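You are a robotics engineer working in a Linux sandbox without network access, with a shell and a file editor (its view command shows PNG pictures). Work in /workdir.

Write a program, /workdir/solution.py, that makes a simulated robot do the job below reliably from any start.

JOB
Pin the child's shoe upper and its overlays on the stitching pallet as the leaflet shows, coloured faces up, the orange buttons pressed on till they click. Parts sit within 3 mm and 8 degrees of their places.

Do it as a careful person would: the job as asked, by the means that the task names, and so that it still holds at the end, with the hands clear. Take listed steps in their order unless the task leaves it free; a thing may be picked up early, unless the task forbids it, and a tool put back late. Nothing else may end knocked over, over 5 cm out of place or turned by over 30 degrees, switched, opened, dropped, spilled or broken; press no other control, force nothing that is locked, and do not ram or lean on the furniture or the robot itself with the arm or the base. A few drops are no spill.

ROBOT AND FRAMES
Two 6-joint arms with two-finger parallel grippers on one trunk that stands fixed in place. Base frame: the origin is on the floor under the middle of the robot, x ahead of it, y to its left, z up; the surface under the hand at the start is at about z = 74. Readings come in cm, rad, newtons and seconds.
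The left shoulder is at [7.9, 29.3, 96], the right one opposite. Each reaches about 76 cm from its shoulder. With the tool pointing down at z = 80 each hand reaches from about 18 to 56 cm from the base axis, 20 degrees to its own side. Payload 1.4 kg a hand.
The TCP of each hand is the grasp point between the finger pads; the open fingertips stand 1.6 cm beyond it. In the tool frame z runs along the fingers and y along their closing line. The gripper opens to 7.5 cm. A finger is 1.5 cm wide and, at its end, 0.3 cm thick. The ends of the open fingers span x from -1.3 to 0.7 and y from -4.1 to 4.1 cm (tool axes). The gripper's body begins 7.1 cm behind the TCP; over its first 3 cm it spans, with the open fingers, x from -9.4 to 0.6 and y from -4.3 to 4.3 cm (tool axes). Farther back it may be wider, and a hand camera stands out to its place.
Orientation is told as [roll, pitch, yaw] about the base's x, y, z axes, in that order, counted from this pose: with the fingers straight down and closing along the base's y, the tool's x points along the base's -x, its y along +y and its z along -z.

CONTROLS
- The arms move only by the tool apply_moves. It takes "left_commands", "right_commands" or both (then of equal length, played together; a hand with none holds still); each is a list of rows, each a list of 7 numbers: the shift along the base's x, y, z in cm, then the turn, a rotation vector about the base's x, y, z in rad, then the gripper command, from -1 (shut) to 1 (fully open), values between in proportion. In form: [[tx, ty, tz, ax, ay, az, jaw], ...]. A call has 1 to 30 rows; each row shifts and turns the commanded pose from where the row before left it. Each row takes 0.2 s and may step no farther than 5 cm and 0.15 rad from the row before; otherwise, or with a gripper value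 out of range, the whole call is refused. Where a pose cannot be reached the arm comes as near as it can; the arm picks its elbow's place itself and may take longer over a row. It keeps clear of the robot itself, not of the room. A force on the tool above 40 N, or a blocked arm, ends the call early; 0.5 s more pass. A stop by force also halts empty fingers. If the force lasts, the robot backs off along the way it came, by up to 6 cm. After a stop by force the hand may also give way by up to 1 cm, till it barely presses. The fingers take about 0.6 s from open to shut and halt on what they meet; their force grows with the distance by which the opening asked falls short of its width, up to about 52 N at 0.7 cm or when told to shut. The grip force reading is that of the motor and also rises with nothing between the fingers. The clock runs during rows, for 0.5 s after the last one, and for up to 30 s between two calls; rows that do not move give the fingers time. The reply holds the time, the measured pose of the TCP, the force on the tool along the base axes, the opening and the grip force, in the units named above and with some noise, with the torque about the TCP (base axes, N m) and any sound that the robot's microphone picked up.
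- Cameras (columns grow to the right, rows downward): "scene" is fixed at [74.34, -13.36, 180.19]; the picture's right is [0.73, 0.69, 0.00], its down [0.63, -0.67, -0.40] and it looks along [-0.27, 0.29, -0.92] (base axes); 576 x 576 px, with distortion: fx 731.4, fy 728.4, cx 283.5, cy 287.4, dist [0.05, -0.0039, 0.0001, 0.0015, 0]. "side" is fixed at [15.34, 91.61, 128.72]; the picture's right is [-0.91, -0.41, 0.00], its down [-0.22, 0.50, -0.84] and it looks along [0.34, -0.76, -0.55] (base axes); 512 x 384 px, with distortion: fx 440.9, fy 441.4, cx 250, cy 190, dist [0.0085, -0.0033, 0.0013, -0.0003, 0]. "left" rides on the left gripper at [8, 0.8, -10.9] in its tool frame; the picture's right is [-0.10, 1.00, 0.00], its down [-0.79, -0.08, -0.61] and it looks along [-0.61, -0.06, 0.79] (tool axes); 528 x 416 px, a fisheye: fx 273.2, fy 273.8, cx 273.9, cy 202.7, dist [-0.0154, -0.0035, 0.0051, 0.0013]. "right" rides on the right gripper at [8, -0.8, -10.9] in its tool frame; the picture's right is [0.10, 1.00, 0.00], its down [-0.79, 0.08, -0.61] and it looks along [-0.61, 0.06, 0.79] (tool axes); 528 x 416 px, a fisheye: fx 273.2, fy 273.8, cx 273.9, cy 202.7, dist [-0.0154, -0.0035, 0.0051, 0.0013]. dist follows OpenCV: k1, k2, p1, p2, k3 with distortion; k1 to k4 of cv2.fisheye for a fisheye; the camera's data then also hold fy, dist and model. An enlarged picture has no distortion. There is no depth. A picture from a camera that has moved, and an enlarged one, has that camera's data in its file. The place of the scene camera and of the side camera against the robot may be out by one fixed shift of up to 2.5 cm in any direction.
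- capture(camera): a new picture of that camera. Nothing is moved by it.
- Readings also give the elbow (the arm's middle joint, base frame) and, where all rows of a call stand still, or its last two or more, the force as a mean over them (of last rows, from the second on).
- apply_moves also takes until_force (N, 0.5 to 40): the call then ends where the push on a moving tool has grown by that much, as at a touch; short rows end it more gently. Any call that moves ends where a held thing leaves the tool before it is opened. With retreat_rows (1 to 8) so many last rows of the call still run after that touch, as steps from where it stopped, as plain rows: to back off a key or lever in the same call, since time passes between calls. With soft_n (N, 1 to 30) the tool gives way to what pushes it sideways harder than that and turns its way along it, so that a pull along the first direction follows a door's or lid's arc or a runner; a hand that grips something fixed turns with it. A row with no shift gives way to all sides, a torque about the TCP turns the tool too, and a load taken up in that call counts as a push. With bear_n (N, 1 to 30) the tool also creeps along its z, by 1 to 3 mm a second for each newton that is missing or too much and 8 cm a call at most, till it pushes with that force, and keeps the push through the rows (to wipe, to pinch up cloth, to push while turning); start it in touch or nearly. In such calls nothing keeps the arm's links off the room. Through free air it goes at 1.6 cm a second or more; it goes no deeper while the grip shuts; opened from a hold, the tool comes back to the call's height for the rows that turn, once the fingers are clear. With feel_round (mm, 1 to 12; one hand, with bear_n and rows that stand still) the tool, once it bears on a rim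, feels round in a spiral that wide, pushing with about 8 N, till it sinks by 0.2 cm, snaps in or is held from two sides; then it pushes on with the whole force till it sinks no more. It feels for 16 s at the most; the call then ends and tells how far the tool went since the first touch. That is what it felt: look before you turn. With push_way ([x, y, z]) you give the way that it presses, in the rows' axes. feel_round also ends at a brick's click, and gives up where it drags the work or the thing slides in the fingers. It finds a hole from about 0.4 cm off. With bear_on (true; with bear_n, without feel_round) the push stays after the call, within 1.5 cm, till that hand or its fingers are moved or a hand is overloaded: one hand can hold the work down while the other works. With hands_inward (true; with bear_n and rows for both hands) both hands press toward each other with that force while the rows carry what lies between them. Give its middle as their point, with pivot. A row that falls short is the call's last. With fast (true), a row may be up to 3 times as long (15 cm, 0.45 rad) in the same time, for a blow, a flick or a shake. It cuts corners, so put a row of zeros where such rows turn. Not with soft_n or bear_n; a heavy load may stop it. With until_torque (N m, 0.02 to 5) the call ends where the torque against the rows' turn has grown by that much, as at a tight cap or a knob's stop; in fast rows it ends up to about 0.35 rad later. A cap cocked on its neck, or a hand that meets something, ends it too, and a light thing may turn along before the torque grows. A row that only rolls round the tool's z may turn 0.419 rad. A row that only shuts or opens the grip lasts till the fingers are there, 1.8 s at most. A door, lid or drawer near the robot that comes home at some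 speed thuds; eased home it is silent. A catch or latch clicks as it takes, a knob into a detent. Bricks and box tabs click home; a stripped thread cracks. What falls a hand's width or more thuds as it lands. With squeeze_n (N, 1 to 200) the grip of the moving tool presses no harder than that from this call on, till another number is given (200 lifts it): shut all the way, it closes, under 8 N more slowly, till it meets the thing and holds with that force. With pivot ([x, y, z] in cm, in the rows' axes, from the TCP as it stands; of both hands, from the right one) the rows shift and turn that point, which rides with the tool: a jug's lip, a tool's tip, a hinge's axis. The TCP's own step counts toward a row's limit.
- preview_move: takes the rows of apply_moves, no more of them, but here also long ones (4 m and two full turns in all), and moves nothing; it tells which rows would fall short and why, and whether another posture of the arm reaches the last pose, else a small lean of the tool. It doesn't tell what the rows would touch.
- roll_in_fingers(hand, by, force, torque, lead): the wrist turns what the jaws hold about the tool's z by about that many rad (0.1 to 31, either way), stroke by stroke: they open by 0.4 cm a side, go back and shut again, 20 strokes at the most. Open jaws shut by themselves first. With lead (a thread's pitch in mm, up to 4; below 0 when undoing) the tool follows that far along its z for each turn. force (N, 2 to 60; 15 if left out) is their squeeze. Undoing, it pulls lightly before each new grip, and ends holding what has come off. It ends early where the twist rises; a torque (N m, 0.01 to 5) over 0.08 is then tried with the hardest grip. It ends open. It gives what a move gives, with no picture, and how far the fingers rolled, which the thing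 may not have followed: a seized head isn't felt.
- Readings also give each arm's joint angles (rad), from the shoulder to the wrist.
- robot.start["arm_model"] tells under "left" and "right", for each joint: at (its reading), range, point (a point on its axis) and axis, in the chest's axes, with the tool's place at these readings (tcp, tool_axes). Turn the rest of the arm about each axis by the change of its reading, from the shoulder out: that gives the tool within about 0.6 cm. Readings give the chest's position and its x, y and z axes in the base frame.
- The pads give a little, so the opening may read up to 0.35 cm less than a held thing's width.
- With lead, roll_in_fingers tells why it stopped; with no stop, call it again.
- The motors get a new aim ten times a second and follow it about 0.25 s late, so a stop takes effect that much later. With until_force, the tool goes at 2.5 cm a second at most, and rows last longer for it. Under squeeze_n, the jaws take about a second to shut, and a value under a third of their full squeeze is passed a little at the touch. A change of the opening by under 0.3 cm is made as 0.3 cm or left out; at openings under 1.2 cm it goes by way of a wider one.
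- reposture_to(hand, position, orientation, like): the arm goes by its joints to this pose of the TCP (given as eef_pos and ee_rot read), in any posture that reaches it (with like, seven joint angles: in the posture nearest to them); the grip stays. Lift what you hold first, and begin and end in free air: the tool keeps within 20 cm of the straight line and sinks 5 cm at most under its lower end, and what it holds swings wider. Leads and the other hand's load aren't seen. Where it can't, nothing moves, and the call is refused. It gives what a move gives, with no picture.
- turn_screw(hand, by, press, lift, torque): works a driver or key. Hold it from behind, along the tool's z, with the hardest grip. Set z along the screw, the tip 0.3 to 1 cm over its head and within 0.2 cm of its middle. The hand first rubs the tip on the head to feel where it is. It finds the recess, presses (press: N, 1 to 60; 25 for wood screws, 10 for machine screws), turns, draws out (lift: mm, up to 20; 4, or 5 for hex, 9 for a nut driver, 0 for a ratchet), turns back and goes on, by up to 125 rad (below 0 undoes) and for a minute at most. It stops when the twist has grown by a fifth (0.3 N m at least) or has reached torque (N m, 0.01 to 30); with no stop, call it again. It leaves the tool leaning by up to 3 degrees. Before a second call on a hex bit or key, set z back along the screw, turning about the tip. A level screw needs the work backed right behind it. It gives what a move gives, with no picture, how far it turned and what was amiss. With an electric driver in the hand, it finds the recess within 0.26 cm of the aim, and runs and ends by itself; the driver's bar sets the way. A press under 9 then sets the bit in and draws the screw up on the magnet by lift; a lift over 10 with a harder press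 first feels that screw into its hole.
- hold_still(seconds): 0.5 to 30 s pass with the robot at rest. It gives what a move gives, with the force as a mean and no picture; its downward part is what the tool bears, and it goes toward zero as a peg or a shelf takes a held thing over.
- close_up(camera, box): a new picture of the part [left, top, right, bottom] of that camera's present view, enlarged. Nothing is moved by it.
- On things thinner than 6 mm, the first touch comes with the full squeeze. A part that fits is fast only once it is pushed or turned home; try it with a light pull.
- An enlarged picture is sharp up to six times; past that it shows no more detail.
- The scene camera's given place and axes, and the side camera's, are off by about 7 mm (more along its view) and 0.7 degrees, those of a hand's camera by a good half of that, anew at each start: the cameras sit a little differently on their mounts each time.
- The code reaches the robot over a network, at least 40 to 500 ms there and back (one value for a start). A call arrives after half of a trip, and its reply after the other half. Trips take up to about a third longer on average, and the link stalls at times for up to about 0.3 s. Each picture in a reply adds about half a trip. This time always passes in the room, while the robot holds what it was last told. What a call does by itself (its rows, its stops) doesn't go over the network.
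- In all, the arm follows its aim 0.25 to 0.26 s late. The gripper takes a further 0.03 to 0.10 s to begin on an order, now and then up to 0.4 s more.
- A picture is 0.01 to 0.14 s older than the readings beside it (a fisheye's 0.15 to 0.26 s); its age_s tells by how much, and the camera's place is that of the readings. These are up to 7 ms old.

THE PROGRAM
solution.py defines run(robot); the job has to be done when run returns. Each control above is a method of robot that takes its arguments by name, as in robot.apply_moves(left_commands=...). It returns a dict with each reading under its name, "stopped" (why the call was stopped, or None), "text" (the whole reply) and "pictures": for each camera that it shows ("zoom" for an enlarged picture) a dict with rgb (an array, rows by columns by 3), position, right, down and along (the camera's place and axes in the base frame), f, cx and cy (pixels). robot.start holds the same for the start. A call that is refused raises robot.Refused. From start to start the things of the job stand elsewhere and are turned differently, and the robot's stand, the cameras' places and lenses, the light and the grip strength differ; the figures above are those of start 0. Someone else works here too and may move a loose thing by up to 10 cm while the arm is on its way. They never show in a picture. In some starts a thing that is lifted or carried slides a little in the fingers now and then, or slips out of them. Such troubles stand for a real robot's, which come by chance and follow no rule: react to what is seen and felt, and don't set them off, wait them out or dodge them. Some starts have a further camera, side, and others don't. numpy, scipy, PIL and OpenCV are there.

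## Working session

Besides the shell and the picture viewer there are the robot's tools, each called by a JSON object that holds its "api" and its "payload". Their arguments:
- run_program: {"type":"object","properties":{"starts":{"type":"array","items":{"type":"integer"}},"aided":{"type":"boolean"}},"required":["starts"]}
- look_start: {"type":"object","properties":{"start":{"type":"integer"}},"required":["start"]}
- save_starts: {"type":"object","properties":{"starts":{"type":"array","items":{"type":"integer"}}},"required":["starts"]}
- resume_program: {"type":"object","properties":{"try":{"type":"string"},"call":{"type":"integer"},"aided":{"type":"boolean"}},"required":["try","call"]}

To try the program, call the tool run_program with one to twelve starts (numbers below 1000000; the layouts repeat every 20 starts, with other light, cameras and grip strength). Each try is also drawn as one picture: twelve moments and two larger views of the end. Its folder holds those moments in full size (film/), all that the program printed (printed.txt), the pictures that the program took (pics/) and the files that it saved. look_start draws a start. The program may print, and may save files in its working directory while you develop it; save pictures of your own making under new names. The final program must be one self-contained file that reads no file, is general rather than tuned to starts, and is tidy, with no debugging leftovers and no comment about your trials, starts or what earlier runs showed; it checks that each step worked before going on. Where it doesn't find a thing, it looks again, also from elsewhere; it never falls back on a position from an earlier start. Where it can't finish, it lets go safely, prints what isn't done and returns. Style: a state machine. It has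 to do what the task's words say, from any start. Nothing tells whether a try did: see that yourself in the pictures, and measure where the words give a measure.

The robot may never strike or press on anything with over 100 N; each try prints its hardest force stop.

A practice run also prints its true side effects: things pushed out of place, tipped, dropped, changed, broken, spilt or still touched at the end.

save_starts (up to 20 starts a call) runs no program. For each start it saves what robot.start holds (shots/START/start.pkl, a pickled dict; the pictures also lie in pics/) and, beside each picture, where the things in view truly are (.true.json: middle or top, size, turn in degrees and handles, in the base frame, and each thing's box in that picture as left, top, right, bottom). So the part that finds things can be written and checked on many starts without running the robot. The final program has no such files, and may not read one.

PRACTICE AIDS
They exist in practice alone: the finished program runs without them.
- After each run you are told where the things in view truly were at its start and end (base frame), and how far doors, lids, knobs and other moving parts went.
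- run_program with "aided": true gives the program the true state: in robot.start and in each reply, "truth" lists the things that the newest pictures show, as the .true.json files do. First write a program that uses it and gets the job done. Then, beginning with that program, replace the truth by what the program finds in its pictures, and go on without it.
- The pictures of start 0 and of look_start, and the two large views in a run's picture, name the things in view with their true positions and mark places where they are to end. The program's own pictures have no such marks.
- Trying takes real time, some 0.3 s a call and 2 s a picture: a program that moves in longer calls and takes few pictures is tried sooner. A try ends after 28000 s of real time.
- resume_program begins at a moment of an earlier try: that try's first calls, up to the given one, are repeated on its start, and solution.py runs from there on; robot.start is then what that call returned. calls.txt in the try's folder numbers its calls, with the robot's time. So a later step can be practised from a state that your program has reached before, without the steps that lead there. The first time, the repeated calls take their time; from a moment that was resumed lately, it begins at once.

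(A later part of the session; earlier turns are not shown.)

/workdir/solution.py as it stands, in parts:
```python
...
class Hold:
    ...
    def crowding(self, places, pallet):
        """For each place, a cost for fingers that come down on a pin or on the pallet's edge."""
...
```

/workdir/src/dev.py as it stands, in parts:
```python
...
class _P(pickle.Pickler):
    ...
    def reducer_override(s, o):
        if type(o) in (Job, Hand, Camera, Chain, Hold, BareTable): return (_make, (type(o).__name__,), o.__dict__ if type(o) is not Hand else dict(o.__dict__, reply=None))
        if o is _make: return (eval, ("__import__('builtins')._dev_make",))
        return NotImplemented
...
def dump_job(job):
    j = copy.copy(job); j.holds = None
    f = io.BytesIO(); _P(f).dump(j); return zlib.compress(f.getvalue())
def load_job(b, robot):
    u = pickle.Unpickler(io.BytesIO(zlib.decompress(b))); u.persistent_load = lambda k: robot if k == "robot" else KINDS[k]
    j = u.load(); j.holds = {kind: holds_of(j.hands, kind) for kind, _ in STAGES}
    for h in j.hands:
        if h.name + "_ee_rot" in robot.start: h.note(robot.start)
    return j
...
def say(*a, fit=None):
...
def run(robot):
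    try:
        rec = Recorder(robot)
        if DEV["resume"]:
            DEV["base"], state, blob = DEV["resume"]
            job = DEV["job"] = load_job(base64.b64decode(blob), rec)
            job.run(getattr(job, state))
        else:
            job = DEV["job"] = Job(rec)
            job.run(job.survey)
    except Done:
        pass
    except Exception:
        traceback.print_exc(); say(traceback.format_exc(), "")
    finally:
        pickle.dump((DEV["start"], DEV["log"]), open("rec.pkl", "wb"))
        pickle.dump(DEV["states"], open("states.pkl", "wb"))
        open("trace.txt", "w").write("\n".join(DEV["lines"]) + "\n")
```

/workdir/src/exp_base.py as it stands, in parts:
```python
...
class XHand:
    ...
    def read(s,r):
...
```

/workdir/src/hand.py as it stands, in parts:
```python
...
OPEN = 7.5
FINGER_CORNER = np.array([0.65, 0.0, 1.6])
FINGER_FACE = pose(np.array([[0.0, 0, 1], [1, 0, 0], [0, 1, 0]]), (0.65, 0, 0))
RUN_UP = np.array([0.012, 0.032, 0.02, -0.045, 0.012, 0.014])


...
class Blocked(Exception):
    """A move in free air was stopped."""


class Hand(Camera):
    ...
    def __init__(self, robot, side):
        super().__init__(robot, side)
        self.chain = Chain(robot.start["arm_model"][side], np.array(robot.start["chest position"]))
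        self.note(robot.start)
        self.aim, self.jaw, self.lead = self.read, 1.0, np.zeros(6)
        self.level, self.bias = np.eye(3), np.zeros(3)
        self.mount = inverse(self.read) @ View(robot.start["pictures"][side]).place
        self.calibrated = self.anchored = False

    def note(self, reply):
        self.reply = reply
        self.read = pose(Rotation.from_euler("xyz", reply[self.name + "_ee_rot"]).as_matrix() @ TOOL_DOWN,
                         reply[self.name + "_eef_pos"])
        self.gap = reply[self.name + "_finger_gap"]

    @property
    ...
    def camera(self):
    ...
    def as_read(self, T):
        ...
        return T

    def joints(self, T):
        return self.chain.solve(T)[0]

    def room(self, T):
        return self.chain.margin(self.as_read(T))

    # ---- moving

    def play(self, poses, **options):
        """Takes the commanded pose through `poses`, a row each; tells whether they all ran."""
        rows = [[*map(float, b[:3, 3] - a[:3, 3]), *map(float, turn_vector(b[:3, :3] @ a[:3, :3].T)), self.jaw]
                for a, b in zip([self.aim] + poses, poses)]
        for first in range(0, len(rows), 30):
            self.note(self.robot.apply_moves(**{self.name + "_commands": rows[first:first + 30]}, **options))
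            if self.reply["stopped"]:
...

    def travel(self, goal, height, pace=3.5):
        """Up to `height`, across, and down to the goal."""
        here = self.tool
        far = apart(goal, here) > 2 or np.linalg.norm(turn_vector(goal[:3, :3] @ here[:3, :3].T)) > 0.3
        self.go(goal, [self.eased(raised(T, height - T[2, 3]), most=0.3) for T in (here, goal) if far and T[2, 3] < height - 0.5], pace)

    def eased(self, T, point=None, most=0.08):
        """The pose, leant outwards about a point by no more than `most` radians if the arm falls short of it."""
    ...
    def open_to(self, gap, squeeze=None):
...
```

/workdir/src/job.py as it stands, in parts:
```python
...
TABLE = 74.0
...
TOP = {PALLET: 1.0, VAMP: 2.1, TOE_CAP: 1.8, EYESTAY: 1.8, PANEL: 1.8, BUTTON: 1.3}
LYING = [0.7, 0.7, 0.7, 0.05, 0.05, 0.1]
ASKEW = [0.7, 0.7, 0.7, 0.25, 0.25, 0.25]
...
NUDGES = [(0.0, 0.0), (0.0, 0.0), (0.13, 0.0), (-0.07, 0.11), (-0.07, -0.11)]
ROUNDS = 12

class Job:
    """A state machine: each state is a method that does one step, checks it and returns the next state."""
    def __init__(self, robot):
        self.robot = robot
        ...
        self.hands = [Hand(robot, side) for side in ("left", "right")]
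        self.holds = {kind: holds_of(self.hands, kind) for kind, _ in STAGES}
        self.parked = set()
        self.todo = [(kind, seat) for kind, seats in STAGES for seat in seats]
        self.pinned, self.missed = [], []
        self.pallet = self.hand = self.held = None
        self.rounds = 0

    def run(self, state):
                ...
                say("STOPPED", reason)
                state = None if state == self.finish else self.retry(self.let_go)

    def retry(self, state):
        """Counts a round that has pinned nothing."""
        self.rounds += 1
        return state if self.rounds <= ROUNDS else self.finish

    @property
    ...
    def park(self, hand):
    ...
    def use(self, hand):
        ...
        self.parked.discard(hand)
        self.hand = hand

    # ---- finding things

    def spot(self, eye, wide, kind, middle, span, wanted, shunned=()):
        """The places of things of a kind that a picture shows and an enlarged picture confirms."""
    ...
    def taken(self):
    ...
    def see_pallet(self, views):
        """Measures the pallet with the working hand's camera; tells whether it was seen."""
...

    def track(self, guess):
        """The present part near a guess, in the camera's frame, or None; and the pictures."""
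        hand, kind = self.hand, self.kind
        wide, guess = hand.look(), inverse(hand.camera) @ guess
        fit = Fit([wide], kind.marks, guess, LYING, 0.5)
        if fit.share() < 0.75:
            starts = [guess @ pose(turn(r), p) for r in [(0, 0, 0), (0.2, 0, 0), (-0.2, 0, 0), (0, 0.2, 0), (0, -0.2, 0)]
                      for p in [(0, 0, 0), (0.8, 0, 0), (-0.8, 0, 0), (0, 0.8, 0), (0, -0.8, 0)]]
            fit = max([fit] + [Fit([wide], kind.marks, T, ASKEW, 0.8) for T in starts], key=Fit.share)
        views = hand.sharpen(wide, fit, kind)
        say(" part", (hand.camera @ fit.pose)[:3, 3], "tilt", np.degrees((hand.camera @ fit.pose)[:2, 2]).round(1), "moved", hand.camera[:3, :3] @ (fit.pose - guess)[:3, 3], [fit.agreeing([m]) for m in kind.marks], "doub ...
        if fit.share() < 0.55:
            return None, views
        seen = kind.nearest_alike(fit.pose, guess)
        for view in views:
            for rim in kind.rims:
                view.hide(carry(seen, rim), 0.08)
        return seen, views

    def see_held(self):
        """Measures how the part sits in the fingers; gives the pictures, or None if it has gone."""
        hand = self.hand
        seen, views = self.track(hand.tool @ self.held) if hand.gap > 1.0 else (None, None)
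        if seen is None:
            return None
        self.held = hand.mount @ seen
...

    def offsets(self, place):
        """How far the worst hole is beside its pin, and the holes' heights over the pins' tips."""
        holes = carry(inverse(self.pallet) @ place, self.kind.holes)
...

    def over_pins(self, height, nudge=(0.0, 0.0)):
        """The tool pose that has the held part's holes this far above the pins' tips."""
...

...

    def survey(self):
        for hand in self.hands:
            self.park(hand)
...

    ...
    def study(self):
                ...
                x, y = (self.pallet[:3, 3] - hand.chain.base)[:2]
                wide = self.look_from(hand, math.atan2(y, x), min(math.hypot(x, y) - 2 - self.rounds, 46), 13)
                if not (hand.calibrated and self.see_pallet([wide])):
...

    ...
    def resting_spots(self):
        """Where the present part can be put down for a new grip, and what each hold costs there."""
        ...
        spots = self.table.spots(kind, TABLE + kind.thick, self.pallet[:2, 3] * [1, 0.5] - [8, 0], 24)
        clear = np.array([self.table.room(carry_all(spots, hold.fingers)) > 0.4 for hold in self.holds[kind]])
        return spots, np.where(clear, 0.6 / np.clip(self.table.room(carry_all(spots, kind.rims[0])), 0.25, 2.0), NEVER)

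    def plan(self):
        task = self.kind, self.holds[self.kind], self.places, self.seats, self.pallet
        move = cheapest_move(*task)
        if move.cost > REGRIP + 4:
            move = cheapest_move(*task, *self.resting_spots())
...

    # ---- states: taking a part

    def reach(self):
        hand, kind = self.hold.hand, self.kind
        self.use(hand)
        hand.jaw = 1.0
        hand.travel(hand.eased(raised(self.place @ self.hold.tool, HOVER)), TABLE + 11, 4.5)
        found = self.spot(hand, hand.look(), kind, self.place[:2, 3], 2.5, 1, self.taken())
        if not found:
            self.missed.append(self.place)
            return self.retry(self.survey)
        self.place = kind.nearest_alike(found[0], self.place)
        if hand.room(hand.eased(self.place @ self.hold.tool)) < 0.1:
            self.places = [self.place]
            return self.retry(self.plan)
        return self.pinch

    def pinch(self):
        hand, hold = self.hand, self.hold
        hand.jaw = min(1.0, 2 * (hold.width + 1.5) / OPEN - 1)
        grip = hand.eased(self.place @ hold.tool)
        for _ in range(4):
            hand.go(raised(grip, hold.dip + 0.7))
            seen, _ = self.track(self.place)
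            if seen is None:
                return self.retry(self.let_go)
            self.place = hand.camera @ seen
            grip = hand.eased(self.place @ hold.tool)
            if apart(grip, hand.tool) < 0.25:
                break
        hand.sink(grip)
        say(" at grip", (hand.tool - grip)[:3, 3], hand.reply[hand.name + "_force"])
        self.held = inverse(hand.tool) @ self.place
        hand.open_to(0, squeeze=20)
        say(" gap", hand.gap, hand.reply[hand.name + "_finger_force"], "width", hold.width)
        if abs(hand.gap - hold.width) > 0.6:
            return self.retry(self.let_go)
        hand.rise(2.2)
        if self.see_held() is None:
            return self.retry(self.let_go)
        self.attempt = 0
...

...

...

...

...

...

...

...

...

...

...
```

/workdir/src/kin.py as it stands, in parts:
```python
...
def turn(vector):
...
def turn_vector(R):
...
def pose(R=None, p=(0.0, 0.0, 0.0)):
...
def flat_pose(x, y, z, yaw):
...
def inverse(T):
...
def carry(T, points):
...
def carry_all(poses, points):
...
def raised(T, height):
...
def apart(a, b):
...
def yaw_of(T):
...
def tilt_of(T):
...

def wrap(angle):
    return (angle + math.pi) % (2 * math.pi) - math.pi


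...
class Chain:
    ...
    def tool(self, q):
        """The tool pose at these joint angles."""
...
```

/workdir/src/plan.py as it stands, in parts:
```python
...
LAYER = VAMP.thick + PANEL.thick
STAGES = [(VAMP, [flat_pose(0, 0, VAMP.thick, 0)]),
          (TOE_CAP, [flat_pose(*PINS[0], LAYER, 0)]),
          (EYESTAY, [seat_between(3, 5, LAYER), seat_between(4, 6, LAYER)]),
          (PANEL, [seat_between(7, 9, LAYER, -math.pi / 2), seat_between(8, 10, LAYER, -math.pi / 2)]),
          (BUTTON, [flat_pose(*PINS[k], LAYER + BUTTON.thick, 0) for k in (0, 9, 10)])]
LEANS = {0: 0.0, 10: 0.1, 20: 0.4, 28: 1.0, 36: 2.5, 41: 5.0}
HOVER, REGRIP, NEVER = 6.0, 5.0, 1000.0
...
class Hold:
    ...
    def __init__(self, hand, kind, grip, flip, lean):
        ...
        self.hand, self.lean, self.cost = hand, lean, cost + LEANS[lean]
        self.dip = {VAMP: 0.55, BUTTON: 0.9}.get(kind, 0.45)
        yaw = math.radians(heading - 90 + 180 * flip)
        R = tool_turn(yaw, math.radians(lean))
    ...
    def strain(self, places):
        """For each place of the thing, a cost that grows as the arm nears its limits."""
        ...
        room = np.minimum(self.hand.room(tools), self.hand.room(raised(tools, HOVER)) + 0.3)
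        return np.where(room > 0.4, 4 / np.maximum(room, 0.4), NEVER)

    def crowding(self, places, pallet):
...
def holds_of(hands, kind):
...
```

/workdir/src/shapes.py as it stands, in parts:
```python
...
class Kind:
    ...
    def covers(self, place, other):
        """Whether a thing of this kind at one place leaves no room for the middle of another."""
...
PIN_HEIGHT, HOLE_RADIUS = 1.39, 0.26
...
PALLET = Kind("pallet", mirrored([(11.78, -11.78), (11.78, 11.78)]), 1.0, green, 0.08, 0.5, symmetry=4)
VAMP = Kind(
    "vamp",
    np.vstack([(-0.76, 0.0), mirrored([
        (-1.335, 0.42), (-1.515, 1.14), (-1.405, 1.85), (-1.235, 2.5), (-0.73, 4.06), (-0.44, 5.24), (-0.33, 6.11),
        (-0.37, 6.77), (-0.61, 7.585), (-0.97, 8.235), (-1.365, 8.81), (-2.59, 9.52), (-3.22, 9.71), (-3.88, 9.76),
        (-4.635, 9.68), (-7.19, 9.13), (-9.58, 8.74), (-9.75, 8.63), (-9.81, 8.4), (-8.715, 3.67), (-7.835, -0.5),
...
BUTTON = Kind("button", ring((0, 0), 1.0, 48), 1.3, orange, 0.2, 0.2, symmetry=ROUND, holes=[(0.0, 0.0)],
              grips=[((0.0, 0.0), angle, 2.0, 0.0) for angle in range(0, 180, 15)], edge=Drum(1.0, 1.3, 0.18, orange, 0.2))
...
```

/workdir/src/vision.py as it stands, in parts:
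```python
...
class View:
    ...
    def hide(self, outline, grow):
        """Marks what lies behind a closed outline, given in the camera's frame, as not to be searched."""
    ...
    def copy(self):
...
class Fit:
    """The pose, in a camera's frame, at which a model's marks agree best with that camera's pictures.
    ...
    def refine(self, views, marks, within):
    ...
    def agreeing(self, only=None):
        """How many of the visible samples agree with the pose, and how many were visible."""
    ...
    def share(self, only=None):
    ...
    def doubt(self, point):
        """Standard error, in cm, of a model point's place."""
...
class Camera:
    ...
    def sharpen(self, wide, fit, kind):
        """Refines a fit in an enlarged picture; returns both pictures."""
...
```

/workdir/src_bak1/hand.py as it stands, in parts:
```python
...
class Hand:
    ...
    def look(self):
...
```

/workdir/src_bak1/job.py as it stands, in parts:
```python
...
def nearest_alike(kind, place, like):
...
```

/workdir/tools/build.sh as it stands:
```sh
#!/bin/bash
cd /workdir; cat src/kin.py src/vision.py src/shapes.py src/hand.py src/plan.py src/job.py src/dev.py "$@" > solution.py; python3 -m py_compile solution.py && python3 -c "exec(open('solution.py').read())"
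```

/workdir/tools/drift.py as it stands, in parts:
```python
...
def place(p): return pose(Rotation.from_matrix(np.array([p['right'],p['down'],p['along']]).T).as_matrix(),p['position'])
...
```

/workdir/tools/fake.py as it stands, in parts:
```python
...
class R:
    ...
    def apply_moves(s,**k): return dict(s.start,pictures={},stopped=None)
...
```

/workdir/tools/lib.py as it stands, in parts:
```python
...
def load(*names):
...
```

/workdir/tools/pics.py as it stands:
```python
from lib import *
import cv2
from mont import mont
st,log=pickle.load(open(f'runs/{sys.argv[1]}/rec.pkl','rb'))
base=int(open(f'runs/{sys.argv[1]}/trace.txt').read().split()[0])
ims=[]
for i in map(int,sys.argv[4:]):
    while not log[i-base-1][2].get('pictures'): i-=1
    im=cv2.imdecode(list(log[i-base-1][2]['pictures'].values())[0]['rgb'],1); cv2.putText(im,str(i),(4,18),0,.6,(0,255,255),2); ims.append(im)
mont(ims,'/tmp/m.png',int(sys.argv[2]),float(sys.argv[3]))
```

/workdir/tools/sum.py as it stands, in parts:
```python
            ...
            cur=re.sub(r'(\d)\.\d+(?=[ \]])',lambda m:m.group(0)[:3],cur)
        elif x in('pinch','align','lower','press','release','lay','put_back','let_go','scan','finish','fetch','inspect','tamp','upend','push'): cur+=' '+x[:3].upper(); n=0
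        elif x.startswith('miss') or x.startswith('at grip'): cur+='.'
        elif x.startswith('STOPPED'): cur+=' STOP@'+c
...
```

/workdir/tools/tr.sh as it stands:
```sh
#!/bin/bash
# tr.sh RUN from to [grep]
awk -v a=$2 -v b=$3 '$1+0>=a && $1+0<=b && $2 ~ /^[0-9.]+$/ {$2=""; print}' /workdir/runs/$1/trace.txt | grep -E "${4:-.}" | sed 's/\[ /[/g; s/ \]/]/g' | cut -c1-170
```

View /tmp/m.png

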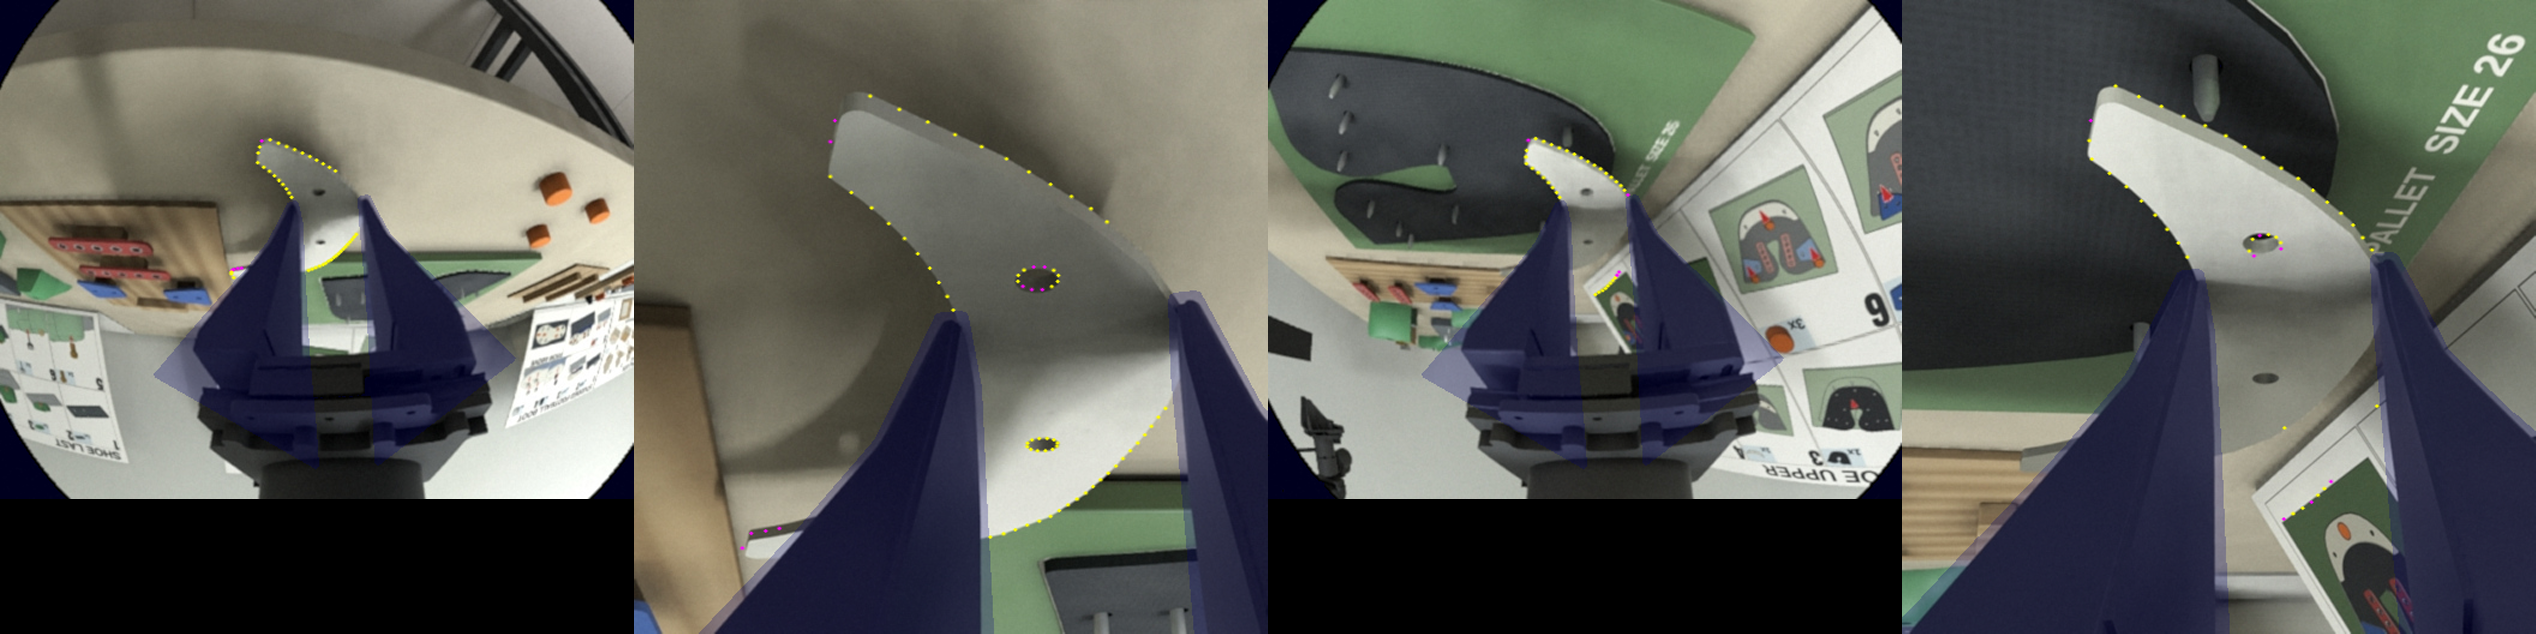

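```bash
cd /workdir && tools/tr.sh 009_start12 163 232 | grep -E "part|grip|gap|move"; python3 tools/pics.py 009_start12 4 0.75 169 170 191 192 208 209 222 223
```

```text
163  move toe cap left lean 28 width 2.65 cost 10.3 [62.06 11.6] -> [61.77 11.77] True
169  part [61.99 12.02 76.72] tilt [-9.6 3.2] moved [0.12 -0.02 -0.11] [(73, 147), (5, 24)] doubt 0.044
174  move toe cap left lean 28 width 2.65 cost 10.3 [62.06 11.6] -> [61.77 11.77] True
180  part [61.86 12.08 76.82] tilt [-9.9 3.5] moved [0.04 -0.03 -0.] [(69, 153), (5, 24)] doubt 0.031
185  move toe cap left lean 28 width 2.65 cost 10.3 [62.06 11.6] -> [61.77 11.77] True
191  part [61.9 12.07 76.79] tilt [-11.8 2.6] moved [0.05 -0.03 -0.06] [(118, 155), (17, 24)] doubt 0.018
194  part [61.97 12.09 76.78] tilt [-10.9 3.1] moved [0.07 0.03 -0.02] [(101, 151), (17, 24)] doubt 0.021
195  at grip [0.02 0.1 0.02] [-1.5, 0.3, 0.0]
196  gap 0.36 21.3 width 2.65
202  move toe cap left lean 36 width 3.15 cost 14.6 [62.59 11.78] -> [61.86 11.79] True
208  part [62.35 12.31 76.75] tilt [2.3 -0.1] moved [0.12 -0.05 -0.06] [(148, 172), (16, 24)] doubt 0.018
209  at grip [0.04 0.07 0.13] [-1.5, 0.4, 0.0]
210  gap 0.0 15.9 width 3.15
216  move toe cap left lean 36 width 1.9 cost 16.3 [61.92 11.53] -> [61.86 11.8] True
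222  part [61.94 11.26 76.58] tilt [-14.3 8.4] moved [0.27 -0.56 -0.03] [(114, 199), (0, 0)] doubt 0.099
223  at grip [0.21 0.29 0.03] [-1.6, 0.6, 1.5]
224  gap 0.0 16.1 width 1.9
```

View /tmp/m.png

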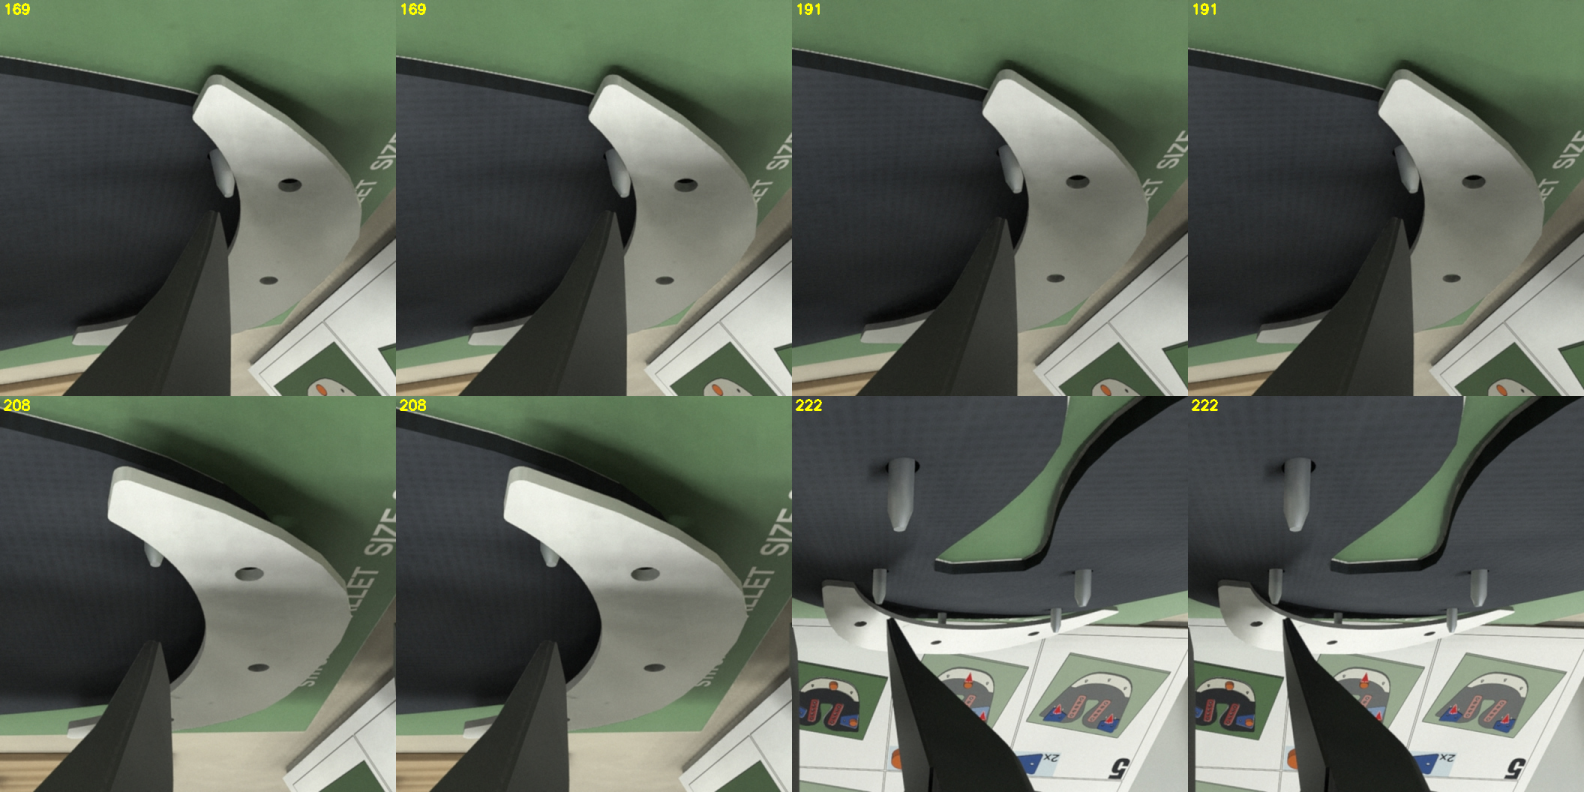

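```bash
cd /workdir && rm -rf src_bak2 && cp -r src src_bak2 && python3 - <<'E'
import re
p='src/hand.py'; s=open(p).read()
s=s.replace("RUN_UP = np.array([0.012, 0.032, 0.02, -0.045, 0.012, 0.014])\n","""RUN_UP = np.array([0.012, 0.034, 0.034, -0.055, 0.012, 0.016])
SWING = np.array([0, 1, 0, -1, 0, 0])
BULK, BULK_RADII = np.array([(8.0, 0, -10.9), (0, 0, -9.0), (-9.4, 0, -9.0)]), np.array([2.9, 6.3, 6.3])
TRUNK_FRONT, TRUNK_SIDE = 15.7, 46.0
""")
s=s.replace('''    """A move in free air was stopped."""''','''    """A move was stopped or fell short."""''')
s=s.replace('''        self.note(robot.start)
        self.aim, self.jaw, self.lead = self.read, 1.0, np.zeros(6)
''','''        self.clicked = False
        self.note(robot.start)
        self.aim, self.jaw, self.lags = self.read, 1.0, [np.zeros(6)]
''')
s=s.replace('''        self.reply = reply
        self.read = pose(''','''        self.read = pose(''')
s=s.replace('''        self.gap = reply[self.name + "_finger_gap"]
''','''        self.gap, self.force = reply[self.name + "_finger_gap"], reply[self.name + "_force"]
        self.clicked |= any(sound in str(reply.get("heard")) for sound in ("snap", "click"))
''')
a=s.index("    # ---- moving"); b=s.index("    def travel(")
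s=s[:a]+'''    def clearance(self, tools):
        """For each low tool pose, how far the hand and its camera stay from the trunk."""
        x, y, _ = np.moveaxis(carry_all(self.as_read(tools), BULK), -1, 0)
        return (np.maximum(x - TRUNK_FRONT, np.abs(y) - TRUNK_SIDE) - BULK_RADII).min(axis=-1)

    # ---- moving

    def play(self, poses, **options):
        """Takes the commanded pose through `poses`, a row each; tells whether all were within reach."""
        rows = [[*map(float, b[:3, 3] - a[:3, 3]), *map(float, turn_vector(b[:3, :3] @ a[:3, :3].T)), self.jaw]
                for a, b in zip([self.aim] + poses, poses)]
        for first in range(0, len(rows), 30):
            reply = self.robot.apply_moves(**{self.name + "_commands": rows[first:first + 30]}, **options)
            self.note(reply)
            if reply["stopped"] or "out of reach" in reply["text"]:
                say("SHORT", [l for l in reply["text"].split("\\n") if "out of reach" in l])
                self.aim = self.read
                if reply["stopped"] or np.linalg.norm((poses[-1] - self.read)[:3, 3]) > 2.0:
                    raise Blocked(reply["stopped"] or "the pose is out of reach")
                return False
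        self.aim = poses[-1]
        return True

    def settle(self):
        """Waits till the arm has stopped swaying."""
        for _ in range(5):
            before = self.read
            self.note(self.robot.hold_still(seconds=0.5))
            if np.linalg.norm((self.read - before)[:3, 3]) < 0.03:
                return

    def between(self, a, b, pace):
        """Poses from a to b that swing with the joints, at a steadily changing height."""
        qa, qb = self.joints(a), self.joints(b)
        length = np.linalg.norm(b[:3, 3] - a[:3, 3])
        for count in itertools.count(max(1, math.ceil(length / pace))):
            poses = [self.chain.tool(qa + (qb - qa) * k / count) for k in range(1, count)] + [b]
            for k, T in enumerate(poses[:-1], 1):
                T[2, 3] = a[2, 3] + (b[2, 3] - a[2, 3]) * k / count
            steps = [inverse(p) @ q for p, q in zip([a] + poses, poses)]
            if all(np.linalg.norm(s[:3, 3]) < 4.8 and np.linalg.norm(turn_vector(s[:3, :3])) < 0.14 for s in steps):
                return poses

    def through(self, stops, pace):
        return [T for a, b in zip([self.aim] + stops, stops) for T in self.between(a, b, pace)]

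    def go(self, goal, via=(), pace=3.5):
        """A move through free air. It ends with the same short run-up every time, so that each joint
        stops on the same side of its friction and of its play, and notes how far the joints then trail."""
        again = np.linalg.norm((goal - self.tool)[:3, 3]) < 2.0
        end = self.joints(self.as_read(goal)) + np.mean(self.lags, axis=0)
        run_up = [self.chain.tool(end - self.chain.signs * RUN_UP * part) for part in (1, 1, 0.65, 0.35, 0.15, 0.04, 0)]
        reached = self.play(self.through([self.as_read(T) for T in via] + run_up[:1], pace) + run_up[1:])
        self.settle()
        if reached:
            self.lags = (self.lags[-3:] if again else []) + [end - self.joints(self.read)]

    def steer(self, goal, points, within):
        """Repeats a move till the readings put these points of the tool's frame where the goal has them."""
        for again in range(5):
            self.go(goal)
            off = carry(self.tool, points) - carry(goal, points)
            say("  steer", off.mean(axis=0), "%.2f" % np.linalg.norm(off[:, :2], axis=1).max())
            if np.linalg.norm(off[:, :2], axis=1).max() < within * (1 + 0.2 * again) and np.abs(off[:, 2]).max() < 0.25:
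                return

    def swing(self, height, pace):
        """Shifts the commanded pose up or down with the elbow at rest, so that its friction plays no part."""
        q, way = self.joints(self.aim), self.chain.signs * SWING
        rate = (self.chain.tool(q + 0.01 * way) - self.chain.tool(q))[2, 3] / 0.01
        self.play(self.through([self.chain.tool(q + way * height / rate)], pace))
        self.settle()

    def sink(self, depth, pushes=1):
        """Goes on down from where `go` ended, into touch if need be."""
        goal = self.read[2, 3] - depth
        for _ in range(pushes):
            if self.read[2, 3] > goal + 0.1:
                self.swing(goal - self.read[2, 3], 0.25)

    def rise(self, height):
        goal = self.read[2, 3] + height
        for _ in range(3):
            if self.read[2, 3] < goal - 0.3:
                self.swing(goal + 0.5 - min(self.read[2, 3], self.aim[2, 3]), 0.8)

'''+s[b:]
open(p,'w').write(s)

p='src/plan.py'; s=open(p).read()
s=s.replace('''        return np.where(room > 0.4, 4 / np.maximum(room, 0.4), NEVER)
''','''        return np.where((room > 0.4) & (self.hand.clearance(tools) > 1.0), 4 / np.maximum(room, 0.4), NEVER)
''')
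s=s.replace("36: 2.5, 41: 5.0}","36: 2.5, 41: 6.0}")
open(p,'w').write(s)

p='src/kin.py'; s=open(p).read()
s=s.replace('''def wrap(angle):
    return (angle + math.pi) % (2 * math.pi) - math.pi
''','''def levelled(T):
    return flat_pose(*T[:3, 3], yaw_of(T))
''')
open(p,'w').write(s)

p='src/job.py'; s=open(p).read()
s=s.replace("LYING = [0.7, 0.7, 0.7, 0.05, 0.05, 0.1]","LYING = [0.7, 0.7, 0.7, 0.035, 0.035, 0.1]")
s=s.replace("ROUNDS = 12","ROUNDS, HARDEST_PRESS = 14, 31.0")
s=s.replace('''        self.holds = {kind: holds_of(self.hands, kind) for kind, _ in STAGES}
        self.parked = set()
        self.todo = [(kind, seat) for kind, seats in STAGES for seat in seats]
        self.pinned, self.missed = [], []
        self.pallet = self.hand = self.held = None
        self.rounds = 0
''','''        self.parked = set()
        self.todo = [(kind, seat) for kind, seats in STAGES for seat in seats]
        self.pinned = []
        self.pallet = self.hand = self.held = None
''')
s=s.replace('''                state = None if state == self.finish else self.retry(self.let_go)

    def retry(self, state):
        """Counts a round that has pinned nothing."""
        self.rounds += 1
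        return state if self.rounds <= ROUNDS else self.finish
''','''                state = self.after_stop(state)

    def after_stop(self, state):
        if state == self.finish:
            return None
        if not self.holding:
            return self.failed(self.let_go)
        if self.kind is BUTTON and self.hand.clicked and state != self.release:
            return self.release
        return {self.put_back: self.set_down, self.lay: self.set_down, self.set_down: self.let_go,
                self.let_go: self.finish}.get(state, self.put_back)

    def retry(self, state):
        """Counts a round that has pinned nothing."""
        self.rounds += 1
        return state if self.rounds <= ROUNDS or self.holding else self.finish

    def failed(self, state):
        """The same, with the present hold made less attractive."""
        if self.hold:
            self.hold.cost += 1.0
        return self.retry(state)

    @property
    def holding(self):
        return self.held is not None and self.hand.gap > 1.0
''')
s=s.replace('''        self.hand = hand

    # ---- finding''','''        self.hand = hand

    # ---- finding''')
a=s.index("    def track("); b=s.index("    def see_held(")
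s=s[:a]+'''    def track(self, guess):
        """The present part near a guess, in the camera's frame, or None; and the pictures."""
        hand, kind = self.hand, self.kind
        wide, guess = hand.look(), inverse(hand.camera) @ guess
        fit = Fit([wide], kind.marks, guess, LYING, 0.5)
        views = hand.sharpen(wide, fit, kind)
        if fit.share() < 0.8:
            likely = [fit, Fit(views, kind.marks, guess, LYING, 0.15)]
            starts = [guess @ pose(turn(r), p) for r in [(0, 0, 0), (0.2, 0, 0), (-0.2, 0, 0), (0, 0.2, 0), (0, -0.2, 0)]
                      for p in [(0, 0, 0), (0.8, 0, 0), (-0.8, 0, 0), (0, 0.8, 0), (0, -0.8, 0)]]
            rivals = sorted((Fit([wide], kind.marks, T, ASKEW, 0.8) for T in starts), key=Fit.share)[-5:]
            for rival in rivals:
                rival.refine(views, kind.marks, 0.25)
            say("  rivals", np.array([f.share() for f in likely + rivals]))
            fit = max(likely + rivals, key=lambda f: f.share() + 0.08 * (f in likely))
        say(" part", (hand.camera @ fit.pose)[:3, 3], "tilt", np.degrees((hand.camera @ fit.pose)[:2, 2]).round(1), "moved", hand.camera[:3, :3] @ (fit.pose - guess)[:3, 3], [fit.agreeing([m]) for m in kind.marks], "doubt %.3f" % fit.doubt((0, 0, 0)), fit=fit)
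        if fit.share() < 0.5:
            return None, views
        seen = kind.nearest_alike(fit.pose, guess)
        for view in views:
            for rim in kind.rims:
                view.hide(carry(seen, rim), 0.08)
        return seen, views

'''+s[b:]
s=s.replace('''gives the pictures, or None if it has gone."""
        hand = self.hand
        seen, views = self.track(hand.tool @ self.held) if hand.gap > 1.0 else (None, None)''','''gives the pictures, or None if it is not seen there."""
        hand = self.hand
        seen, views = self.track(hand.tool @ self.held) if self.holding else (None, None)''')
s=s.replace('''    def offsets(self, place):
        """How far the worst hole is beside its pin, and the holes' heights over the pins' tips."""''','''    def overhang(self):
        """How far the finger tips reach below the held part."""
        corners = FINGER_CORNER + np.outer([-0.5, 0.5], [0, self.hand.gap, 0])
        return -self.kind.thick - carry(inverse(self.held), corners)[:, 2].min()

    def offsets(self, place):
        """How far each hole is beside its pin, and how high above the pin's tip."""''')
s=s.replace('''    def survey(self):
        for hand''','''    def begin_part(self):
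        if not self.todo:
            return self.finish
        self.holds, self.hold = holds_of(self.hands, self.kind), None
        self.rounds, self.missed, self.slips = 0, [], 0
        return self.survey

    def survey(self):
        for hand''')
s=s.replace("for hold in self.holds[kind]])","for hold in self.holds])").replace("self.holds[self.kind]","self.holds")
a=s.index("    # ---- states: taking a part")
s=s[:a]+'''    # ---- states: taking a part

    def reach(self):
        hand, kind = self.hold.hand, self.kind
        self.use(hand)
        hand.jaw = 1.0
        hand.travel(hand.eased(raised(self.place @ self.hold.tool, HOVER)), TABLE + 11, 4.5)
        found = self.spot(hand, hand.look(), kind, self.place[:2, 3], 3.0, 1, self.taken())
        if not found:
            self.missed.append(self.place)
            return self.failed(self.survey)
        self.place = kind.nearest_alike(found[0], self.place)
        if hand.room(hand.eased(self.place @ self.hold.tool)) < 0.1:
            self.places = [self.place]
            return self.retry(self.plan)
        return self.straddle

    def straddle(self):
        """Brings the open fingers down on both sides of the part; deeper, if it has got away from them before."""
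        hand, hold = self.hand, self.hold
        hand.jaw = min(1.0, 2 * (hold.width + 1.5) / OPEN - 1)
        for step in range(5):
            hand.go(raised(hand.eased(self.place @ hold.tool), hold.dip + 0.7))
            lying = self.kind is BUTTON or tilt_of(self.place) < 0.07
            seen, _ = self.track(levelled(self.place) if lying else self.place)
            if seen is None:
                break
            self.place = hand.camera @ seen
            off = carry(hand.tool, FINGER_CORNER) - carry(self.place @ hold.tool, FINGER_CORNER)
            askew = np.linalg.norm(np.cross(hand.tool[:3, 1], (self.place @ hold.tool)[:3, 1]))
            say("  off", off, "%.3f" % askew)
            if np.linalg.norm(off[:2]) < 0.25 + 0.05 * step and askew < 0.05 + 0.02 * step:
                hand.sink(off[2] + min(0.2 * self.slips, 0.5), pushes=3)
                say(" at grip", carry(hand.tool, FINGER_CORNER) - carry(self.place @ hold.tool, FINGER_CORNER), hand.force)
                return self.pinch
        return self.failed(self.let_go)

    def pinch(self):
        hand = self.hand
        self.held, hand.clicked = inverse(hand.tool) @ self.place, False
        hand.open_to(0, squeeze=20)
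        say(" gap", hand.gap, "width", self.hold.width)
        if abs(hand.gap - self.hold.width) < 0.6:
            hand.rise(2.0)
            if self.holding:
                return self.check_grip
        self.slips += 1
        return self.failed(self.let_go)

    def check_grip(self):
        self.see_held()
        self.attempt = 0
        say(" overhang %.2f" % self.overhang())
        if self.seat is None:
            return self.lay
        if self.overhang() > self.hold.overhang:
            self.slips = 0
            return self.put_back
        return self.bring

    def put_back(self):
        """Gives up this grip: the part goes back where it came from or, if it lay badly, onto the table."""
        self.hand.rise(2.0)
        self.goal = self.place
        if self.kind is not VAMP and (tilt_of(self.place) > 0.07 or PALLET.covers(self.pallet, self.place)):
            spots, awkward = self.resting_spots()
            costs = self.hold.strain(spots) + awkward[self.holds.index(self.hold)]
            if np.min(costs, initial=NEVER) < NEVER:
                self.goal = spots[np.argmin(costs)]
        self.hold.cost += 1.0
        return self.lay

    def lay(self):
        """Carries the part to where it is to be put down and taken anew."""
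        hand = self.hand
        hand.travel(hand.eased(raised(self.goal @ inverse(self.held), 3.0)), hand.tool[2, 3] + 1.0, 2.5)
        views = self.see_held()
        if views:
            self.see_pallet(views)
        if self.holding:
            hand.go(hand.eased(raised(self.goal @ inverse(self.held), 1.0)))
        return self.set_down

    def set_down(self):
        if self.holding:
            self.hand.sink((self.hand.tool @ self.held - self.goal)[2, 3] - max(self.overhang(), 0.0))
        say(" laid", (self.hand.tool @ self.held - self.goal)[:3, 3], self.hand.force)
        return self.let_go

    def let_go(self):
        """Opens the fingers where they are and lifts them clear."""
        if self.held is not None:
            self.hand.open_to(max(self.hand.gap + 1.0, self.hold.width + 0.8))
            self.held = None
        if self.hand:
            self.hand.rise(3.0)
        return self.retry(self.survey)

    # ---- states: pinning it

    def bring(self):
        goal = self.over_pins(2.0)
        self.hand.travel(goal, max(goal[2, 3] + 0.8, self.hand.tool[2, 3]), 2.5)
        return self.align

    def align(self):
        """Steers the holes over the pins by the hand's camera."""
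        hand, nudge, blind = self.hand, NUDGES[self.attempt], 0
        for step in range(10):
            views = self.see_held()
            if not self.holding:
                return self.let_go
            if not (views and self.see_pallet(views)):
                blind += 1
                if blind > 3:
                    break
                hand.go(self.over_pins(1.0 + blind, (0.5 * blind, -0.5 * blind)))
                continue
            miss, heights = self.offsets(hand.tool @ self.held)
            if np.linalg.norm(miss - nudge, axis=1).max() < 0.075 + 0.01 * step and heights.min() < 0.55:
                return self.lower
            close = heights.min() < 1.4
            goal = self.over_pins(0.25 + np.ptp(heights) / 2 if close else 0.8, nudge)
            if hand.room(goal) < 0.0 or self.overhang() > self.hold.overhang + 0.15:
                break
            if close and apart(goal, hand.tool) < 2.0:
                hand.steer(goal, carry(self.held, self.kind.holes), 0.055)
            else:
                hand.travel(goal, goal[2, 3] + 2.0, 2.5)
        return self.put_back

    def lower(self):
        hand = self.hand
        hand.sink(self.offsets(hand.tool @ self.held)[1].mean() + 0.55)
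        say(" force", hand.force)
        if self.kind is BUTTON and hand.clicked:
            return self.release
        views = self.see_held()
        if not self.holding:
            return self.release
        if views:
            self.see_pallet(views)
        miss, heights = self.offsets(hand.tool @ self.held)
        if heights.max() < -0.17 and np.linalg.norm(miss, axis=1).max() < (0.45 if heights.max() < -0.35 else 0.25):
            return self.press if self.kind is BUTTON else self.release
        return self.lift_off

    def lift_off(self):
        self.hand.rise(1.3)
        self.attempt += 1
        return self.align if self.attempt < len(NUDGES) else self.put_back

    def press(self):
        """Pushes the button on, a little harder each time, till it is heard to click."""
        hand = self.hand
        hand.open_to(0, squeeze=200)
        pushed = 0.0
        while not hand.clicked and pushed < 7.0 and np.linalg.norm(hand.force) < HARDEST_PRESS and self.holding:
            hand.swing(-0.7, 0.35)
            pushed += 0.7
            say(" pressed", pushed, hand.tool[:3, 3], hand.force, hand.clicked)
        hand.swing(pushed, 0.7)
        say(" eased", hand.tool[:3, 3], hand.force)
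        return self.release if hand.clicked or not self.holding else self.check_press

    def check_press(self):
        """A button that has not clicked is home only if it is seen to have got there."""
        views = self.see_held()
        if views and self.see_pallet(views):
            miss, heights = self.offsets(self.hand.tool @ self.held)
            self.hand.clicked = np.linalg.norm(miss) < 0.3 and heights[0] < LAYER - PIN_HEIGHT + 0.1
        return self.release if self.hand.clicked else self.lift_off

    def release(self):
        """Lets the part slide down its pins and checks that it lies on its seat."""
        hand, kind = self.hand, self.kind
        hand.open_to(self.hold.width + 0.8)
        self.held = None
        hand.rise(3.0)
        seen, views = self.track(self.pallet @ self.target)
        if seen is not None and self.see_pallet(views):
            miss, heights = self.offsets(hand.camera @ seen)
            proud = heights.max() + PIN_HEIGHT + kind.thick - self.target[2, 3]
            seated = np.linalg.norm(miss, axis=1).max() < 0.3 and proud < 0.45
        else:
            seated = False
        if not (hand.clicked if kind is BUTTON else seated):
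            return self.failed(self.survey)
        self.pinned.append((kind, self.seat))
        self.todo = [step for step in self.todo if step[1] is not self.seat]
        say("PINNED", kind.name)
        return self.begin_part

    def finish(self):
        for kind, _ in self.todo:
            print(f"Not done: the {kind.name} is not pinned.")
        for hand in self.hands:
            self.park(hand)


def run(robot):
    job = Job(robot)
    job.run(job.begin_part)
'''
open(p,'w').write(s)

p='src/plan.py'; s=open(p).read()
s=s.replace('''        self.dip = {VAMP: 0.55, BUTTON: 0.9}.get(kind, 0.45)
''','''        self.dip, self.overhang = {VAMP: (0.6, 0.8), BUTTON: (0.9, -0.1)}.get(kind, (0.45, 0.58))
''')
open(p,'w').write(s)

p='src/dev.py'; s=open(p).read()
s=s.replace("j = copy.copy(job); j.holds = None","j = copy.copy(job)")
s=s.replace("j = u.load(); j.holds = {kind: holds_of(j.hands, kind) for kind, _ in STAGES}","j = u.load()")
s=s.replace("o.__dict__ if type(o) is not Hand else dict(o.__dict__, reply=None)","o.__dict__")
s=s.replace("job.run(job.survey)","job.run(job.begin_part)")
open(p,'w').write(s)
E
grep -n "wrap(" src/*.py tools/*.py | head; tools/build.sh; cat tools/fake.py | head -70
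```

```text
# smoke test without the simulator: scene pictures from a saved start, ideal arms
from lib import *
import cv2
g={}; exec(compile(open('solution.py').read(),'solution.py','exec'),g)
class Stop(Exception): pass
class R:
    Refused=Stop
    def __init__(s,n): s.start=pickle.load(open(f'shots/{n}/start.pkl','rb'))
    def apply_moves(s,**k): return dict(s.start,pictures={},stopped=None)
    def capture(s,camera): return dict(s.start,pictures={camera:s.start['pictures'][camera]})
    def close_up(s,camera,box): return s.capture(camera)
g['DEV']['hook']=lambda l,f: print(l)
os.makedirs('/tmp/fk',exist_ok=True); r=R(int(sys.argv[1])); os.chdir('/tmp/fk')
g['DEV']['until']=lambda l: len(g['DEV']['lines'])>25
g['run'](r)
```

```bash
cd /workdir && python3 - <<'E'
p='src/job.py'; s=open(p).read()
s=s.replace("ROUNDS, HARDEST_PRESS = 14, 31.0","ROUNDS, HARDEST_PRESS = 28, 31.0")
a=s.index("    def after_stop("); b=s.index("    @property\n    def holding")
s=s[:a]+'''    def after_stop(self, state):
        if state in (self.finish, self.let_go):
            return None if state == self.finish else self.survey
        if not self.holding or state == self.set_down:
            return self.failed(self.let_go)
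        if self.kind is BUTTON and self.hand.clicked and state != self.release:
            return self.release
        return self.set_down if state in (self.put_back, self.lay) else self.put_back

    def failed(self, state):
        """Makes the present hold less attractive for the next plan."""
        if self.hold:
            self.hold.cost += 1.0
        return state

    def tired(self):
        """Counts a round of work on the present part; tells whether there have been too many."""
        self.rounds += 1
        return self.rounds > ROUNDS

'''+s[b:]
s=s.replace('''    def survey(self):
        for hand in self.hands:''','''    def survey(self):
        if self.tired():
            return self.finish
        for hand in self.hands:''')
s=s.replace("self.retry(self.survey)","self.survey")
s=s.replace('''    def plan(self):
''','''    def plan(self):
        if self.tired():
            return self.finish
''')
s=s.replace("min(math.hypot(x, y) - 2 - self.rounds, 46)","min(math.hypot(x, y), 48) - 1 - self.rounds % 8")
s=s.replace('''        self.place = kind.nearest_alike(found[0], self.place)
        if hand.room(hand.eased(self.place @ self.hold.tool)) < 0.1:
            self.places = [self.place]
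            return self.retry(self.plan)
        return self.straddle
''','''        planned, self.place = self.place, kind.nearest_alike(found[0], self.place)
        if kind is not BUTTON and PALLET.covers(self.pallet, self.place) and self.lies_on_seat():
            return self.begin_part
        before, now = self.hold.crowding(np.array([planned, self.place]), self.pallet)
        if now > before or hand.room(hand.eased(self.place @ self.hold.tool)) < 0.1:
            self.places = [self.place]
            return self.plan
        return self.straddle
''')
s=s.replace('''        if self.held is not None:
            self.hand.open_to(max(self.hand.gap + 1.0, self.hold.width + 0.8))
            self.held = None
''','''        if self.held is not None:
            self.held = None
            self.hand.open_to(max(self.hand.gap + 1.0, self.hold.width + 0.8))
''')
s=s.replace('''        self.hold.cost += 1.0
        return self.lay
''','''        return self.failed(self.lay)
''')
a=s.index("    def release("); b=s.index("    def finish(")
s=s[:a]+'''    def release(self):
        """Lets the part slide down its pins and checks that it lies on its seat."""
        hand = self.hand
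        self.held, self.place = None, self.pallet @ self.target
        hand.open_to(self.hold.width + 0.8)
        if self.kind is BUTTON and hand.clicked:
            self.tick_off(self.seat)
            return self.withdraw
        hand.rise(3.0)
        return self.begin_part if self.kind is not BUTTON and self.lies_on_seat() else self.failed(self.survey)

    def withdraw(self):
        self.hand.rise(3.0)
        return self.begin_part

'''+s[b:]
s=s.replace('''    def over_pins(self''','''    def lies_on_seat(self):
        """Looks whether the present part lies flat on a seat, and ticks that seat off."""
        seen, views = self.track(self.place)
        if seen is None or not self.see_pallet(views):
            return False
        self.place = self.hand.camera @ seen
        local = inverse(self.pallet) @ self.place
        for seat in self.seats:
            off = carry(local, self.kind.holes) - carry(self.kind.nearest_alike(seat, local), self.kind.holes)
            say(" seat", off.mean(axis=0), "%.2f %.2f" % (np.linalg.norm(off[:, :2], axis=1).max(), off[:, 2].max()))
            if np.linalg.norm(off[:, :2], axis=1).max() < 0.3 and off[:, 2].max() < 0.45:
                self.tick_off(seat)
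                return True
        return False

    def tick_off(self, seat):
        say("PINNED", self.kind.name)
        self.pinned.append((self.kind, seat))
        self.todo = [step for step in self.todo if step[1] is not seat]

    def over_pins(self''')
s=s.replace('''        if self.kind is BUTTON and hand.clicked:
            self.tick_off(self.seat)
            return self.withdraw
        hand.rise(3.0)
        return self.begin_part if self.kind is not BUTTON and self.lies_on_seat() else self.failed(self.survey)

    def withdraw(self):
        self.hand.rise(3.0)
        return self.begin_part
''','''        hand.rise(3.0)
        if self.kind is BUTTON and hand.clicked:
            self.tick_off(self.seat)
        elif self.kind is BUTTON or not self.lies_on_seat():
            return self.failed(self.survey)
        return self.begin_part
''')
open(p,'w').write(s)
p='tools/sum.py'; s=open(p).read()
s=s.replace("'pinch','align'","'straddle','pinch','check_press','align'").replace("elif x.startswith('miss') or x.startswith('at grip'): cur+='.'","elif x.startswith('miss') or x.startswith('off'): cur+='.'\n        elif x.startswith('SHORT'): cur+='!'")
open(p,'w').write(s)
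E
grep -n "retry" src/job.py; tools/build.sh; python3 -m pyflakes solution.py 2>/dev/null | head; sed -i 's/    def capture/    def hold_still(s,**k): return s.apply_moves()\n    def capture/' tools/fake.py; python3 tools/fake.py 0 | cut -c1-150 | tail -22
```

```text
  7   0.0  spot vamp [49.75 48.1  76.32] -97 0.78 0.79
  7   0.0 study
 12   0.0  mount True [  8.18  -0.47 -11.57]
 13   0.0  pallet [43.73 27.19 75.61] [(29, 29), (0, 0), (24, 33)] doubt 0.314
 13   0.0 survey
 17   0.0  scene pallet [46.76 22.86 73.55] 0.78
 18   0.0  spot vamp [49.75 48.1  76.32] -97 0.78 0.79
 18   0.0 study
 22   0.0  pallet [43.73 27.19 75.61] [(29, 29), (0, 0), (24, 33)] doubt 0.314
 22   0.0 survey
 26   0.0  scene pallet [46.76 22.86 73.55] 0.78
 27   0.0  spot vamp [49.75 48.1  76.32] -97 0.78 0.79
 27   0.0 study
 30   0.0  pallet [43.73 27.19 75.61] [(29, 29), (0, 0), (24, 33)] doubt 0.314
 30   0.0 survey
 34   0.0  scene pallet [46.76 22.86 73.55] 0.78
 35   0.0  spot vamp [49.75 48.1  76.32] -97 0.78 0.79
 35   0.0 study
 38   0.0  pallet [43.73 27.19 75.61] [(29, 29), (0, 0), (24, 33)] doubt 0.314
 38   0.0 survey
 42   0.0  scene pallet [46.76 22.86 73.55] 0.78
 43   0.0  spot vamp [49.75 48.1  76.32] -97 0.78 0.79
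```

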